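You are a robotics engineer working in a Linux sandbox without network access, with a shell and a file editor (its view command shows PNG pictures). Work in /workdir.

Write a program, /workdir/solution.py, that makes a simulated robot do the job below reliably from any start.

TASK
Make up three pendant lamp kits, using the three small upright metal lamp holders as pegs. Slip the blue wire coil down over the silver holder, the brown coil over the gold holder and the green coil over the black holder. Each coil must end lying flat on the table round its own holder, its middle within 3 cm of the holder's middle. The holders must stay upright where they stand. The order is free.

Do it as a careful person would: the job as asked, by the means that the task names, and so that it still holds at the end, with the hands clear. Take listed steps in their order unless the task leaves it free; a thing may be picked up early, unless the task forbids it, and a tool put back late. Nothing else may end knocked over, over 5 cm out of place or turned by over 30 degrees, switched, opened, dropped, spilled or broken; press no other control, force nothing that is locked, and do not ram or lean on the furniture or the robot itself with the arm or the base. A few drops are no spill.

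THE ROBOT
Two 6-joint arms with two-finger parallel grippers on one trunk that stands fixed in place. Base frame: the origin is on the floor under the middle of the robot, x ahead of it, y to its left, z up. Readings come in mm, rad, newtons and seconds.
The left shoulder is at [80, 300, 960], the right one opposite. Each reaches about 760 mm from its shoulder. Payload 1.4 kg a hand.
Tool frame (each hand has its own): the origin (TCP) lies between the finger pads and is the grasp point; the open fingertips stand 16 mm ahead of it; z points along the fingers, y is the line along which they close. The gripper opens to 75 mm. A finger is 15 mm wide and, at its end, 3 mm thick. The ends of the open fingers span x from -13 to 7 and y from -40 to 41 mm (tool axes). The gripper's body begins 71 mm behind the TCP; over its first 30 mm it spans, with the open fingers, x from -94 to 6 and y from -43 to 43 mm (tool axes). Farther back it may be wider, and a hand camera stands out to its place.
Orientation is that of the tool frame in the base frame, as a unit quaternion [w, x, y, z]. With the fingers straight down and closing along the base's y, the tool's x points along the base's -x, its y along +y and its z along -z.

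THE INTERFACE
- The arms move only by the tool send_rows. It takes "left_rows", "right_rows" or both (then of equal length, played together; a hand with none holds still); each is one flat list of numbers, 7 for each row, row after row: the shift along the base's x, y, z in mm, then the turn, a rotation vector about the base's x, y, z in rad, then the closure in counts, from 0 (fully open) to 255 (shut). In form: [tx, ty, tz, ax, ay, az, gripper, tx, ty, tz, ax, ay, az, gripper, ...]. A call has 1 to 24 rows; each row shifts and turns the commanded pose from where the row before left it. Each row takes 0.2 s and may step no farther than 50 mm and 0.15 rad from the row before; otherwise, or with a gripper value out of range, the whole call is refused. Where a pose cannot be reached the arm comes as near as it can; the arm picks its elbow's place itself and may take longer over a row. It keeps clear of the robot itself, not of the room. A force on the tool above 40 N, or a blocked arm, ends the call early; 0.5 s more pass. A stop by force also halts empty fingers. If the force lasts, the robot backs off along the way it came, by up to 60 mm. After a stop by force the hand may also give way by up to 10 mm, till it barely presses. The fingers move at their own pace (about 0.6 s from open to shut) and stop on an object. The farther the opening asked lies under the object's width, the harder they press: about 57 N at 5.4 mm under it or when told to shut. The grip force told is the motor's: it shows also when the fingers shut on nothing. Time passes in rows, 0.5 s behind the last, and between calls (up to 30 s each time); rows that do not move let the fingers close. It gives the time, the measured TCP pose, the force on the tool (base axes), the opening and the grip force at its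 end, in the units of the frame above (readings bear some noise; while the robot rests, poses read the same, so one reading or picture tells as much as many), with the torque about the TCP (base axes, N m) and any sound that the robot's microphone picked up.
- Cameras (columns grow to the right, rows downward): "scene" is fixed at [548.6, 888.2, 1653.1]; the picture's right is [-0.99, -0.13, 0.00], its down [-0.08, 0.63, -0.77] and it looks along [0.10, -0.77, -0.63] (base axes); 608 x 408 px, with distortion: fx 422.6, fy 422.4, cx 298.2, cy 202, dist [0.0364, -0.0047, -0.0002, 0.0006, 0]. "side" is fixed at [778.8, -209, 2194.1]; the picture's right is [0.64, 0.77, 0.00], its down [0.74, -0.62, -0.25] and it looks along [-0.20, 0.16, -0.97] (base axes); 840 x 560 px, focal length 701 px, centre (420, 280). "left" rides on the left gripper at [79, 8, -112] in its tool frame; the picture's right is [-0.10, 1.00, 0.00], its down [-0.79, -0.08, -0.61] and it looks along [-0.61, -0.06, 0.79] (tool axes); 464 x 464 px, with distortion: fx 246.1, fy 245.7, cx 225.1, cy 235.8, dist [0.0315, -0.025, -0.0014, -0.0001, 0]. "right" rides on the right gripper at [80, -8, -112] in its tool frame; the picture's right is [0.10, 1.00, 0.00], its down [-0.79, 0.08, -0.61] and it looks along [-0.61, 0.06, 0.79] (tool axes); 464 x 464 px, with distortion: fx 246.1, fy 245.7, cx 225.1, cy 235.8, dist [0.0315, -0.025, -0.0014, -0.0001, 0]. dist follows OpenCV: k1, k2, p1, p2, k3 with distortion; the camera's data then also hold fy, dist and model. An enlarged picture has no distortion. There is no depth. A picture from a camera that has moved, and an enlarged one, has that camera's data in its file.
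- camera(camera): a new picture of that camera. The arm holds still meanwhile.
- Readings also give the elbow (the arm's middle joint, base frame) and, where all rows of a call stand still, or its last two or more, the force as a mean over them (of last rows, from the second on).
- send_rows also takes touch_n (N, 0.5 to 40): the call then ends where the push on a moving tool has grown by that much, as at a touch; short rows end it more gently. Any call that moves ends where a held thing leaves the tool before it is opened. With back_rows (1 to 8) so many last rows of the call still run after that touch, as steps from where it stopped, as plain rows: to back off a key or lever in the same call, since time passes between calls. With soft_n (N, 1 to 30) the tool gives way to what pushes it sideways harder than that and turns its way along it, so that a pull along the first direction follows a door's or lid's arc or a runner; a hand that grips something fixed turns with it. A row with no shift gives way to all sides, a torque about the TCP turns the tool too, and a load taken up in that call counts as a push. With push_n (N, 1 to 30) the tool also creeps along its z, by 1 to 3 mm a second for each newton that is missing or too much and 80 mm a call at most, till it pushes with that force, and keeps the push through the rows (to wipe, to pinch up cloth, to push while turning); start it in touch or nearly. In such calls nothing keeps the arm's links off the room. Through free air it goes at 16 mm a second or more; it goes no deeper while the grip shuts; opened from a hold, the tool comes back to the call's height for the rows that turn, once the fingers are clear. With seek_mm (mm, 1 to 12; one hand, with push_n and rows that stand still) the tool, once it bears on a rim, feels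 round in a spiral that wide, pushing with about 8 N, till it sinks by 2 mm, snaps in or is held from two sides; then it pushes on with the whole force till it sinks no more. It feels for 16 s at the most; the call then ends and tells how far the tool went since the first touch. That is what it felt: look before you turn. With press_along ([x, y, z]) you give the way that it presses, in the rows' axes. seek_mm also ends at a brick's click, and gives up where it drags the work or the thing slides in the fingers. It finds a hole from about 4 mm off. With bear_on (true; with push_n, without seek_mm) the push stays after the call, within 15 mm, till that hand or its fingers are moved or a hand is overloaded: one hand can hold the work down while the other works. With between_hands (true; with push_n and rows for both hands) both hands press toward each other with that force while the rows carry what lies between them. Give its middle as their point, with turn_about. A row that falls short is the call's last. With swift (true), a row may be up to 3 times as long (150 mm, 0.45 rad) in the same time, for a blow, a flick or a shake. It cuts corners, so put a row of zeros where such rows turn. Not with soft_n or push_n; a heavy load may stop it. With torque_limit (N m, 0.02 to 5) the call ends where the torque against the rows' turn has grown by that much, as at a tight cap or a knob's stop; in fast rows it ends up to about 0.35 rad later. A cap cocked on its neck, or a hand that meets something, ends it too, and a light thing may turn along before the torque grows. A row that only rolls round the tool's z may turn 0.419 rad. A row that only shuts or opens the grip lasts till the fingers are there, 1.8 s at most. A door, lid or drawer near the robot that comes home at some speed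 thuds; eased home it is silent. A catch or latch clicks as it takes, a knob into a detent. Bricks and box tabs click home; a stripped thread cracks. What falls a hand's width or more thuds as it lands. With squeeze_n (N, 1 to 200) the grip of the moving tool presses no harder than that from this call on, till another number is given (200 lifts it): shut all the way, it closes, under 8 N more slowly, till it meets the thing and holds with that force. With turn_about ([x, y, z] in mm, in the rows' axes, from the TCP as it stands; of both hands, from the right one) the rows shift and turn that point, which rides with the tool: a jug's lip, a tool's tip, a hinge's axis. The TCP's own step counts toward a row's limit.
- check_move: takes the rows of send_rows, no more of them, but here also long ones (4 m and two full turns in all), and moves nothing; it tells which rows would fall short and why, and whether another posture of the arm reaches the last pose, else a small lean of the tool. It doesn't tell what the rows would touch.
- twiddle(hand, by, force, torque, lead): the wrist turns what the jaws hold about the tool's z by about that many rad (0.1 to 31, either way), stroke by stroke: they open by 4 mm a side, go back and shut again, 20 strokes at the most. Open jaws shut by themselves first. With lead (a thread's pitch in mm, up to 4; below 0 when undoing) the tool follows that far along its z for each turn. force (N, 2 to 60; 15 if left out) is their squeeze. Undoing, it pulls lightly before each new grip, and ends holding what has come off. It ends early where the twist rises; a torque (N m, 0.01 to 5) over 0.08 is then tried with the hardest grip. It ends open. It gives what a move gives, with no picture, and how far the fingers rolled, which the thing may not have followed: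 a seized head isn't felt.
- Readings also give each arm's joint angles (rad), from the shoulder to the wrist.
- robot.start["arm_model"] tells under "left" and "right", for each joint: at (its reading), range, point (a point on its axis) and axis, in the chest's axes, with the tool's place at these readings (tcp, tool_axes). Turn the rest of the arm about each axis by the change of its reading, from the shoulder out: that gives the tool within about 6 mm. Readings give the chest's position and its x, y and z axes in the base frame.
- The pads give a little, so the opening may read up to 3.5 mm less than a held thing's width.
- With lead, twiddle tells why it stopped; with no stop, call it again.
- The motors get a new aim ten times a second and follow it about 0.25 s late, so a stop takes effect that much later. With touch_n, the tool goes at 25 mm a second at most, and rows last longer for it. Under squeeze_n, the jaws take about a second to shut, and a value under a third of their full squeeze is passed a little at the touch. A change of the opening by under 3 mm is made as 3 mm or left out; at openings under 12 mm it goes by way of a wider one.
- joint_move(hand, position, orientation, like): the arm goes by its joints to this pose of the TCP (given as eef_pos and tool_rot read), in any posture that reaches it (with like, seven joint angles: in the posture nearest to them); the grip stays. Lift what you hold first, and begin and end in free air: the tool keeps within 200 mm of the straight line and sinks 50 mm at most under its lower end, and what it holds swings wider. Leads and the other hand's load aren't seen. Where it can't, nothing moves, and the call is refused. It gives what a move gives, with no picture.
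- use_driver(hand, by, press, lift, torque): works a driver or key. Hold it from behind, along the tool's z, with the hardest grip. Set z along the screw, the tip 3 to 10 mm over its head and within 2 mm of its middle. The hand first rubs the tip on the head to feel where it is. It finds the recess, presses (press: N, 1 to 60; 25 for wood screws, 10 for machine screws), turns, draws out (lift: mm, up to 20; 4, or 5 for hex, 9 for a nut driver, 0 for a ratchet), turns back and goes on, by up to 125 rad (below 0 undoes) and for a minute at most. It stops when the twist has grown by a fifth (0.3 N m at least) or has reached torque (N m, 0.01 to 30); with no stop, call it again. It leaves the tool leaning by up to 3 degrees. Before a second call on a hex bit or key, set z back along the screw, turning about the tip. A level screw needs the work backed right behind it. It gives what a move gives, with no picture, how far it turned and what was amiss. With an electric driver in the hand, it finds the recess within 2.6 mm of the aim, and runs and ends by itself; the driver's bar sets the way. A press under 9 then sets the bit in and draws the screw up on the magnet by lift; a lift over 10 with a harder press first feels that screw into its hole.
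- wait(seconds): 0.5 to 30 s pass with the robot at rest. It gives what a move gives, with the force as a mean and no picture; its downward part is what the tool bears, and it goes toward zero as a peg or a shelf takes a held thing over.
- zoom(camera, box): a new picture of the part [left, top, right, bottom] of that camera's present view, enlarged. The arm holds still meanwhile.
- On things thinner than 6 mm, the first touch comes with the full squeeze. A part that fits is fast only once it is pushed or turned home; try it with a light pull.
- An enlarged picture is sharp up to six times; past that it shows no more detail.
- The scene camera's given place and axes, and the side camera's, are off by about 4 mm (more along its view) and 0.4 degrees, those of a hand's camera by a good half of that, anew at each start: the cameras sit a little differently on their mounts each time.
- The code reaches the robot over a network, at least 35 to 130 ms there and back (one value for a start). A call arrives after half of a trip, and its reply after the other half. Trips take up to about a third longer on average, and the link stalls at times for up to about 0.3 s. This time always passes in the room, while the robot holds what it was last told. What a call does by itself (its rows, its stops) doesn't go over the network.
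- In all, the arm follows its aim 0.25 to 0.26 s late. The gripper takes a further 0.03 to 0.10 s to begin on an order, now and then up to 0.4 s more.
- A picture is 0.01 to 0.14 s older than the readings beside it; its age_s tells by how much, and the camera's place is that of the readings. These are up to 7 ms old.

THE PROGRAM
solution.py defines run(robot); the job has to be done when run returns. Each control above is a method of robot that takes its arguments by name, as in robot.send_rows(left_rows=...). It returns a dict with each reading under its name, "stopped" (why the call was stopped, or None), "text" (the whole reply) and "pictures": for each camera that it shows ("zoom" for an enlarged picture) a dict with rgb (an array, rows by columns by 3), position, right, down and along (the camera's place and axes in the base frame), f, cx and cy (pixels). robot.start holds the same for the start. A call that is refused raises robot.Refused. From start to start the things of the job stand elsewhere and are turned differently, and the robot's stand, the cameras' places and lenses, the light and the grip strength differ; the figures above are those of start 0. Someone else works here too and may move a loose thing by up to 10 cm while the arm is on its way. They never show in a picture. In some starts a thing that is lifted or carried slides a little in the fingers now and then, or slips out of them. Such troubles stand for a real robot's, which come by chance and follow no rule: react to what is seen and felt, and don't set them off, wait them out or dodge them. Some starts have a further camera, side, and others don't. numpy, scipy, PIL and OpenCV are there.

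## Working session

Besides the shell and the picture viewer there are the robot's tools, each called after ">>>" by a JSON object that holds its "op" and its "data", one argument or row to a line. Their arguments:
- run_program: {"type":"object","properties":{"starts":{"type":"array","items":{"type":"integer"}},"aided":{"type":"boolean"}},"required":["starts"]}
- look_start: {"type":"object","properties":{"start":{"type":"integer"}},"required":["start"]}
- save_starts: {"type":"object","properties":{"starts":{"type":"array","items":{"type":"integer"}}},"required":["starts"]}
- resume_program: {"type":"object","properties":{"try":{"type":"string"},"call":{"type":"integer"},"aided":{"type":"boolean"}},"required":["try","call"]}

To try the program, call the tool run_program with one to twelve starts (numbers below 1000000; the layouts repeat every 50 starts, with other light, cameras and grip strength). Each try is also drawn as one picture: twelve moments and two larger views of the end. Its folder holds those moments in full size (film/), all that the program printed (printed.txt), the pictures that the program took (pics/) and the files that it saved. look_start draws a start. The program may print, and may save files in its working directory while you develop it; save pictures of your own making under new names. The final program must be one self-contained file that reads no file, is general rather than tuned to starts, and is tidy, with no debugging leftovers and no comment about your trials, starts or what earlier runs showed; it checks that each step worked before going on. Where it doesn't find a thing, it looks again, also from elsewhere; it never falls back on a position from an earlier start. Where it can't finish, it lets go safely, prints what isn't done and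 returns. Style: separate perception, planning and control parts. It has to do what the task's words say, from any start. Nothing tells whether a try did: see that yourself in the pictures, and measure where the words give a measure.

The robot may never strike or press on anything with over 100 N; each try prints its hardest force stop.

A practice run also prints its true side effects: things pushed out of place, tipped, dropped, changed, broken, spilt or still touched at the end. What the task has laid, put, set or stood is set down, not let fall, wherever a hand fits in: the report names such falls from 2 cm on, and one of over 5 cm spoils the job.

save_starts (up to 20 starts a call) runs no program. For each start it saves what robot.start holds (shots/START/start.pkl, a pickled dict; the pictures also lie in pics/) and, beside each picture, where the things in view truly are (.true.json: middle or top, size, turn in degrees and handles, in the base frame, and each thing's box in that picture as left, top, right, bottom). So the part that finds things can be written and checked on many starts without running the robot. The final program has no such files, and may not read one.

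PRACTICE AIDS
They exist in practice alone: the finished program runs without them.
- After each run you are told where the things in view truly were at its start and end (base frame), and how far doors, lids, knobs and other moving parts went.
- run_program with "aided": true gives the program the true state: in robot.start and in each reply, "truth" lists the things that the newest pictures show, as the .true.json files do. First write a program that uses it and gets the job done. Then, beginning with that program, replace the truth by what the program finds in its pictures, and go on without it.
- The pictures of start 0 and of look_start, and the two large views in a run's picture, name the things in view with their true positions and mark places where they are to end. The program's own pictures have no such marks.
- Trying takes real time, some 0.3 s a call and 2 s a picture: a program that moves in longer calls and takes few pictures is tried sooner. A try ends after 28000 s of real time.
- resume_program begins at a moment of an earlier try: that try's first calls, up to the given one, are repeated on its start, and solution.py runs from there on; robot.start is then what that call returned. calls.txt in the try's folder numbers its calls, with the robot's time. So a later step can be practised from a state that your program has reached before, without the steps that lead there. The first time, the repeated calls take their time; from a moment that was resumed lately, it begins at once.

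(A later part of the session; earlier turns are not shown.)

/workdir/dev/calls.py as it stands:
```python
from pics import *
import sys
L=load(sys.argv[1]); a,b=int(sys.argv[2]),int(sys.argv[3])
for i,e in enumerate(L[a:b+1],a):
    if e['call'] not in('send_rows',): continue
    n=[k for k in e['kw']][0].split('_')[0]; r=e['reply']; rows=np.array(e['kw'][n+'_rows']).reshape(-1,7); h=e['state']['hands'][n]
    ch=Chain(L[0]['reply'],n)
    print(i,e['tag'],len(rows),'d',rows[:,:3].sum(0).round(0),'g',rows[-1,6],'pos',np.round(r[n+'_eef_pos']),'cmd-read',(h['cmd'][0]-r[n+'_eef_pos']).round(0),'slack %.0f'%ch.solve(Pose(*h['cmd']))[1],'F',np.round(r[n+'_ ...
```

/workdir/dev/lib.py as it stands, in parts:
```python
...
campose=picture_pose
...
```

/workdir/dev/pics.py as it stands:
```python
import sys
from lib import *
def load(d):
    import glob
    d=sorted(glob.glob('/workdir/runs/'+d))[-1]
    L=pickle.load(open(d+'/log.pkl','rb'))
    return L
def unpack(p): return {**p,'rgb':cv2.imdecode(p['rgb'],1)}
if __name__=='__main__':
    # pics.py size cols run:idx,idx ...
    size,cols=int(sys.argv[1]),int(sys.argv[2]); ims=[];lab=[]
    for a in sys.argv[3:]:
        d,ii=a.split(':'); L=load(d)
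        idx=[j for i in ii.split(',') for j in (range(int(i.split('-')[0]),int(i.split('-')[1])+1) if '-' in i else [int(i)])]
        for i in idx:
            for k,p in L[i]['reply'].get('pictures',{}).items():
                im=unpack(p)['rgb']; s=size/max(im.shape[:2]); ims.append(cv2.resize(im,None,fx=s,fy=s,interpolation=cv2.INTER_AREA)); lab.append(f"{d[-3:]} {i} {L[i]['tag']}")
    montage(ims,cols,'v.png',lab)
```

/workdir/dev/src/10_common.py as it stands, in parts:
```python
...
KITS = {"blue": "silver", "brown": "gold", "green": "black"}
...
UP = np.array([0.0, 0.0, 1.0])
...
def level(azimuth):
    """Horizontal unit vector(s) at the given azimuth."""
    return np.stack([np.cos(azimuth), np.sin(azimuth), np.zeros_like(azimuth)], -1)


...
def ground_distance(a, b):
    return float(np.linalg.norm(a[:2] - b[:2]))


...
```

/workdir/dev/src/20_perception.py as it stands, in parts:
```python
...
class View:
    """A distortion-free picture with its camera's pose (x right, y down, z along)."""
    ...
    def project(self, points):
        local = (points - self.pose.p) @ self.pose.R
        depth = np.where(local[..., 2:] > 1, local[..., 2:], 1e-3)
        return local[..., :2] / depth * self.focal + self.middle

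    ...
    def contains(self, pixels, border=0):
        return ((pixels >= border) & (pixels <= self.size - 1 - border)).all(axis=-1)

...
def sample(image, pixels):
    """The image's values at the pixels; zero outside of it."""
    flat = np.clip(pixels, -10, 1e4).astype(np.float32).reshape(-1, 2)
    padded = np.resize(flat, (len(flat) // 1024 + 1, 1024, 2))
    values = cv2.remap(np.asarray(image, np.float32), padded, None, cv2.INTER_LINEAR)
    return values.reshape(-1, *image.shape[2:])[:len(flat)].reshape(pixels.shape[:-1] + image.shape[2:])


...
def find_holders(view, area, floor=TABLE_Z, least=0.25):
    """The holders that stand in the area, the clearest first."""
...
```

```bash
cd /workdir/dev; python3 calls.py 007_start8 108 124; echo; python3 calls.py 006_start18 112 120; echo;  python3 calls.py 007_start3 36 46; sed -n 120,140p ../runs/007_start8/trace.txt | cut -c1-220
```

```text
108 approach 18 d [189. -47.  49.] g 255.0 pos [655. -53. 950.] cmd-read [20.  9. 48.] slack 51 F [-4. -1. -3.] gap 22.9 
109 approach 1 d [ 4.  1. -4.] g 255.0 pos [659. -51. 940.] cmd-read [20.  8. 54.] slack 49 F [-9. -3. -6.] gap 22.9 
110 approach 1 d [ 1. -0.  4.] g 255.0 pos [660. -49. 944.] cmd-read [20.  6. 54.] slack 49 F [ 3.  1. -4.] gap 22.9 
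114 hook_on 9 d [38. 21.  6.] g 255.0 pos [703. -27. 955.] cmd-read [15.  5. 49.] slack 7 F [-13.  -6.  -7.] gap 22.9 
115 hook_on 1 d [-1. -0. -6.] g 255.0 pos [701. -28. 945.] cmd-read [15.  5. 53.] slack 6 F [-15.  -8.  -7.] gap 22.9 
116 hook_on 1 d [-0. -0.  3.] g 255.0 pos [700. -28. 935.] cmd-read [16.  5. 65.] slack 7 F [13.  5. -4.] gap 22.9 
117 hook_on 1 d [-1. -0. 11.] g 255.0 pos [691. -30. 919.] cmd-read [24.  7. 92.] slack 7 F [-3. -2.  1.] gap 22.9 stopped in row 1 (right hand): the arm was blocked; the commanded pose is now the measured one
118 let_go 24 d [0. 0. 0.] g 114.0 pos [697. -29. 932.] cmd-read [ -6.  -1. -13.] slack 8 F [-2. -1.  0.] gap 41.8 
119 let_go 3 d [0. 0. 0.] g 103.0 pos [699. -28. 929.] cmd-read [ -8.  -2. -10.] slack 8 F [8. 4. 1.] gap 44.8 
120 let_go 7 d [-19. -13.  76.] g 103.0 pos [ 683.  -39. 1001.] cmd-read [-11.  -4.  -6.] slack 15 F [ 0.  1. -2.] gap 44.8 
121 transit 24 d [-359. -346.   32.] g 103.0 pos [ 325. -386. 1043.] cmd-read [-90.   5. -16.] slack 143 F [ 7. -2.  4.] gap 44.8 
122 transit 4 d [-78.   9.   1.] g 103.0 pos [ 246. -378. 1044.] cmd-read [-11.  -2. -17.] slack 143 F [3. 0. 3.] gap 44.8 

112 lift 7 d [16. 10. 60.] g 255.0 pos [412.  16. 923.] cmd-read [13.  9. 31.] slack 59 F [-5. -3. -9.] gap 29.3 
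116 approach 24 d [ 277. -133.   56.] g 255.0 pos [620. -66. 995.] cmd-read [ 81. -42.  15.] slack 48 F [2. 1. 0.] gap 0.0 stopped in row 18 (right hand): the held thing left the tool; the commanded pose is now the measured one
117 let_go 7 d [-23. -21.  66.] g 255.0 pos [ 599.  -86. 1049.] cmd-read [-1. -1. 12.] slack 49 F [ 0.  1. -3.] gap 0.0 
118 transit 18 d [-359. -294.  -45.] g 255.0 pos [ 242. -381. 1015.] cmd-read [-3. -1.  1.] slack 150 F [ 5. -2.  3.] gap 0.0 

36 lower 6 d [  2.  -1. -29.] g 255.0 pos [ 692. -282.  913.] cmd-read [22.  0. 37.] slack 36 F [-13.  -1.  -4.] gap 22.0 
37 lower 4 d [-17.  -0. -47.] g 255.0 pos [ 693. -282.  911.] cmd-read [ 5. -0. -8.] slack 38 F [-1. -1.  3.] gap 22.0 
41 let_go 24 d [0. 0. 0.] g 117.0 pos [ 692. -281.  913.] cmd-read [  6.  -1. -10.] slack 38 F [4. 0. 2.] gap 32.1 stopped in row 5 (right hand): the force on the tool passed its limit at 40 N (the readings are from after the stop); the commanded pose is now the measured one
[108 138.5]     approach 18 off [-4.8 -1.4  5.8] lag [-0.  -1.4  0.9  0.7  0.2  0.4] trim [0.  0.8 1.3 0.1 0.3 0.1]
[109 139.3]     approach 1 off [-1.1  0.2 -4.9] lag [ 0.   0.3  0.3 -0.   0.  -0.2] trim [ 0.1  1.9  0.5 -0.4  0.1 -0.2]
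[110 140.1]     approach 1 off [-0.4  2.4 -0.7] lag [ 0.2  0.2 -0.2 -0.  -0.1 -0.1] trim [ 0.   1.7  0.3 -0.4  0.  -0.1]
[111 140.1]       fit [206] sup 0.75 mis 10 [ 0.1 -0.1  0.1] 0.1
[113 140.1]       fit [216, 244] sup 0.96 mis 23 [ 2.2  5.9 -7.7] 0.9
[113 140.1]       holder 608 gold 0.66 [0. 0.]
[113 140.1]       holder 840 gold 0.84 [0.  0.5]
[113 140.1] track ring [708.5 -43.9 966.3] tilt 43 h 24 err [ 0.5  1.1 -0.7] dt 0 holder [778.  -36.8] RELERR [ 1.4 -0.1] shift [  5.8  -4.1 -17.7] skew [-2.8  3.6  0.2] grip [18.3  0.  15.7] 0.03 gap 22.9
[113 140.1] hook heading -4 tilt 44 depth 74
[114 143.8]     hook_on 5 off [2.2 0.8 7.4] lag [-0.1 -0.9  1.3 -1.8  0.4 -0.3] trim [ 0.   1.7  0.3 -0.4  0.  -0.1]
[115 144.6]     hook_on 1 off [ 0.1  0.1 -3.1] lag [-0.   0.8 -1.3  1.   0.2 -0.3] trim [ 0.1  2.5 -0.7  1.1 -0.3  0.2]
[116 145.4]     hook_on 1 off [ -0.2   0.  -13.1] lag [-0.1  1.4 -0.7  0.5  0.3  0.1] trim [ 0.1  1.8  0.3  0.2 -0.4  0.4]
[117 146.7] STOP/SOUND stopped in row 1 (right hand): the arm was blocked; the commanded pose is now the measured one []
[117 146.7] follow SETBACK the right arm stopped: stopped in row 1 (right hand): the arm was blocked; the commanded pose is now the measured one
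[117 146.7] hook_on SETBACK the right arm stopped: stopped in row 1 (right hand): the arm was blocked; the commanded pose is now the measured one
[120 155.3]     let_go 7 off [10.8  4.   6. ] lag [-0.   1.5 -1.9 -2.4 -0.2 -0.4] trim [0. 0. 0. 0. 0. 0.]
[122 162.1]     transit 14 off [10.5  1.7 16.5] lag [ 4.4  1.5 -5.4  2.4 -4.   3.2] trim [0. 0. 0. 0. 0. 0.]
[124 162.1]       holder 608 gold 0.85 [ 0.5 -0. ]
[124 162.1]       holder 840 gold 0.85 [ 0.5 -0. ]
[124 162.1]       fit [241, 205] sup 0.96 mis 26 [-1.  -5.9  0.2] 0.0
[124 162.1] review brown ring [767.3 -41.9 894.5] tilt 0 h 0 err [-0.7  0.1 -0.5] dt 0 holder [778.5 -36.8] RELERR [-0.2 -1.1] seated True
```

```bash
cd /workdir/dev; cat data.py t18.py; python3 - <<'E'
import pickle,numpy as np
L=pickle.load(open('layouts.pkl','rb'))
for k in('coils','holders'):
    for c in('blue','brown','green'):
        a=np.array([L[s][k][c][:2] for s in L]); print(k,c,a.min(0),a.max(0))
E
ls ../runs/005_start50
```

```text
import pickle,glob,numpy as np
def runs(pat): 
    for d in sorted(glob.glob('/workdir/runs/'+pat)):
        try: yield d,pickle.load(open(d+'/log.pkl','rb'))
        except FileNotFoundError: pass
from pics import *
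import glob
ims=[];lab=[]
for d in sorted(glob.glob('../runs/00[67]_*')):
    L=load(d.split('/')[-1]); cams=[e['state']['cams'] for e in L if e['state']][-1]; W=[e['state'] for e in L if e['state']][-1]
    Z=[e for e in L if e['tag']=='survey']
    V=[View(unpack(e['reply']['pictures']['zoom']),Pose(*cams[n])) for n,zz in(('scene',Z[:3]),('side',Z[3:])) for e in zz]
    hat=[o for e in L for o in e['reply'].get('truth',[]) if 'hat' in o['name']][0]['centre']
    out=[]; C=[Clutter(v,[Ring(*r) for r in L[Z.index(Z[0])+12]['state']['coils'].values()]) for v in (V,V[:3],V[3:])]
    im=np.dstack([np.where(c.map<0,200,30) for c in C]).astype(np.uint8).copy()
    px=lambda p:(int((p[1]+680)/4),int((p[0]-520)/4))
    cv2.ellipse(im,px(hat),(36,28),0,0,360,(255,255,0),1)
    for c,h in W['holders'].items(): cv2.circle(im,px(h),20,(255,128,0),1)
    print(d[-3:],[round(float(c.distance(W['holders']['green']))) for c in C],'coil',[round(float(c.distance(W['coils']['green'][0]))) for c in C],'others',[round(float(min(c.distance(W['holders'][k]) for k in('blue','brown')))) for c in C])
    ims.append(im[::-1,::-1]); lab.append(d[-3:])
montage(ims,3,'v.png',lab)
coils blue [415. 102.] [559. 340.]
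coils brown [ 398. -111.] [564.  98.]
coils green [ 410. -418.] [ 533. -220.]
holders blue [571.  74.] [758. 321.]
holders brown [ 580. -128.] [813.  48.]
holders green [ 538. -403.] [ 768. -203.]
calls.txt
film
film.png
log.pkl
pics
printed.txt
solution.py
```

```bash
cd /workdir/dev; cat > t21.py <<'E'
from pics import *
import glob
lay=pickle.load(open('layouts.pkl','rb'))
def meas(view,foot):
    azimuths = np.linspace(0, 2 * np.pi, 24, endpoint=False)
    body = view.project(foot + np.concatenate([14 * level(azimuths) + z * UP for z in (35, 48, 60)]))
    body = body[view.contains(body) & (sample(view.coils, body) < 0.5)]
    ground = view.project(foot + np.concatenate([r * level(azimuths) for r in (45, 70, 100)]))
    ground = ground[view.contains(ground) & (sample(view.coils, ground) < 0.5)]
    if not len(body) or not len(ground): return None
    return np.median(sample(view.tint, body)[:, 1]), np.median(sample(view.light, body)) - np.percentile(sample(view.light, ground), 65)
R={}; false=[]
for d in sorted(glob.glob('../runs/'+sys.argv[1])):
    try: L=load(d.split('/')[-1])
    except Exception: continue
    s=int(d.split('start')[-1])%50
    if isinstance(L,dict): print(L.keys()); break
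    st=L[0]['reply'] if 'reply' in L[0] else L[0]
    Z=[e['reply']['pictures']['zoom'] for e in L if e.get('tag') in('survey','first_look')][:6] if 'reply' in L[0] else [e['pictures']['zoom'] for e in L if 'zoom' in e.get('pictures',{})]
    for p in Z:
        if p['rgb'].ndim<3: p=unpack(p)
        n=[n for n in('scene','side') if n in st['pictures'] and np.allclose(st['pictures'][n]['position'],p['position'],atol=.2)]
        if not n: continue
        v=View(p,campose(st['pictures'][n[0]]))
        for f in find_holders(v,np.array([[380,-560.],[900,480]])):
            if f.score<.45: continue
            c=[c for c,h in lay[s]['holders'].items() if ground_distance(f.foot,np.array(h))<35]
            m=meas(v,f.foot)
            if not c: false.append((d[-7:],n[0],f.finish,round(f.score,2),f.foot[:2])); continue
            if m: R.setdefault((KITS[c[0]],n[0]),[]).append((*m,f.score))
            if f.finish!=KITS[c[0]]: print('WRONG',d,n,c,f,m)
for k,v in sorted(R.items()):
    v=np.array(v); print(k,len(v),'yellow',np.percentile(v[:,0],[0,10,50,90,100]),'shade',np.percentile(v[:,1],[0,10,50,90,100]),'score',np.percentile(v[:,2],[0,10,50]))
print('false',false)
E
python3 - <<'E'
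import pickle
L=pickle.load(open('/workdir/runs/005_start50/log.pkl','rb')); print(type(L),len(L),L[0].keys() if isinstance(L,list) else L.keys())
E
python3 t21.py '00[567]_*'
```

```text
Traceback (most recent call last):
  File "<stdin>", line 2, in <module>
AttributeError: 'tuple' object has no attribute 'keys'
Traceback (most recent call last):
  File "/workdir/dev/t21.py", line 19, in <module>
    Z=[e['reply']['pictures']['zoom'] for e in L if e.get('tag') in('survey','first_look')][:6] if 'reply' in L[0] else [e['pictures']['zoom'] for e in L if 'zoom' in e.get('pictures',{})]
                                                                                                                                                                       ^^^^^
AttributeError: 'tuple' object has no attribute 'get'
```

```bash
cd /workdir/dev; python3 - <<'E'
import pickle
L=pickle.load(open('/workdir/runs/005_start50/log.pkl','rb')); print([(type(e),e[0] if isinstance(e[0],str) else '',len(e)) for e in L][:5], L[0][-1].keys())
E
sed -i "s/else \[e\['pictures'\]\['zoom'\] for e in L if 'zoom' in e.get('pictures',{})\]/else [e[-1]['pictures']['zoom'] for e in L if 'zoom' in e[-1].get('pictures',{})]/; s/st=L\[0\]\['reply'\] if 'reply' in L\[0\] else L\[0\]/st=L[0]['reply'] if isinstance(L[0],dict) else L[0][-1]/; s/\[:6\] if 'reply' in L\[0\]/[:6] if isinstance(L[0],dict)/" t21.py; python3 t21.py '00[567]_*'
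```

```text
[(<class 'tuple'>, 'start', 2), (<class 'tuple'>, 'up', 2), (<class 'tuple'>, 'up', 2), (<class 'tuple'>, 'wide', 2), (<class 'tuple'>, 'tile_scene', 2)] dict_keys(['stopped', 'text', 'time', 'left_eef_pos', 'left_tool_rot', 'left_wrist_force', 'left_ft_torque', 'left_finger_gap', 'left_grasp_force', 'left_joint angles', 'left_elbow', 'right_eef_pos', 'right_tool_rot', 'right_wrist_force', 'right_ft_torque', 'right_finger_gap', 'right_grasp_force', 'right_joint angles', 'right_elbow', 'chest position', 'chest axes', 'truth', 'pictures', 'arm_model'])
WRONG ../runs/005_start55 ['side'] ['blue'] HolderFit(foot=array([673. , 223.5, 880. ]), finish=None, score=0.6631594509732741) None
WRONG ../runs/006_start0 ['side'] ['brown'] HolderFit(foot=array([634.5, -87. , 880. ]), finish='black', score=0.5033627887407109) (np.float32(0.1360334), np.float32(-1.0863914))
('black', 'scene') 35 yellow [-0.15 -0.14 -0.13 -0.11 -0.11] shade [-1.74 -1.72 -1.66 -1.38 -1.26] score [0.62 0.81 0.86]
('black', 'side') 55 yellow [-0.14 -0.12 -0.11 -0.08 -0.01] shade [-1.86 -1.75 -1.67 -1.57 -1.07] score [0.55 0.72 0.83]
('gold', 'scene') 49 yellow [0.41 0.44 0.46 0.47 0.49] shade [-0.92 -0.88 -0.75 -0.63 -0.52] score [0.64 0.78 0.81]
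('gold', 'side') 62 yellow [0.14 0.37 0.42 0.44 0.52] shade [-1.09 -0.81 -0.74 -0.68  0.29] score [0.49 0.73 0.85]
('silver', 'scene') 38 yellow [-0.11 -0.09 -0.08 -0.07 -0.05] shade [-0.6  -0.58 -0.51 -0.43 -0.42] score [0.66 0.71 0.75]
('silver', 'side') 53 yellow [-0.14 -0.08 -0.05 -0.03  0.02] shade [-0.74 -0.64 -0.59 -0.41  0.22] score [0.48 0.73 0.82]
false [('start52', 'side', 'silver', 0.46, array([740.5, -77. ])), ('start53', 'scene', 'black', 0.9, array([ 760., -240.])), ('start53', 'scene', 'black', 0.83, array([ 761., -241.])), ('start63', 'side', 'silver', 0.51, array([ 487.5, -111. ])), ('start63', 'side', 'black', 0.79, array([ 733.5, -408.5])), ('start63', 'side', 'silver', 0.48, array([ 486.5, -110.5])), ('start63', 'side', 'black', 0.72, array([ 734. , -408.5])), ('start63', 'side', 'silver', 0.45, array([ 510. , -284.5]))]
```

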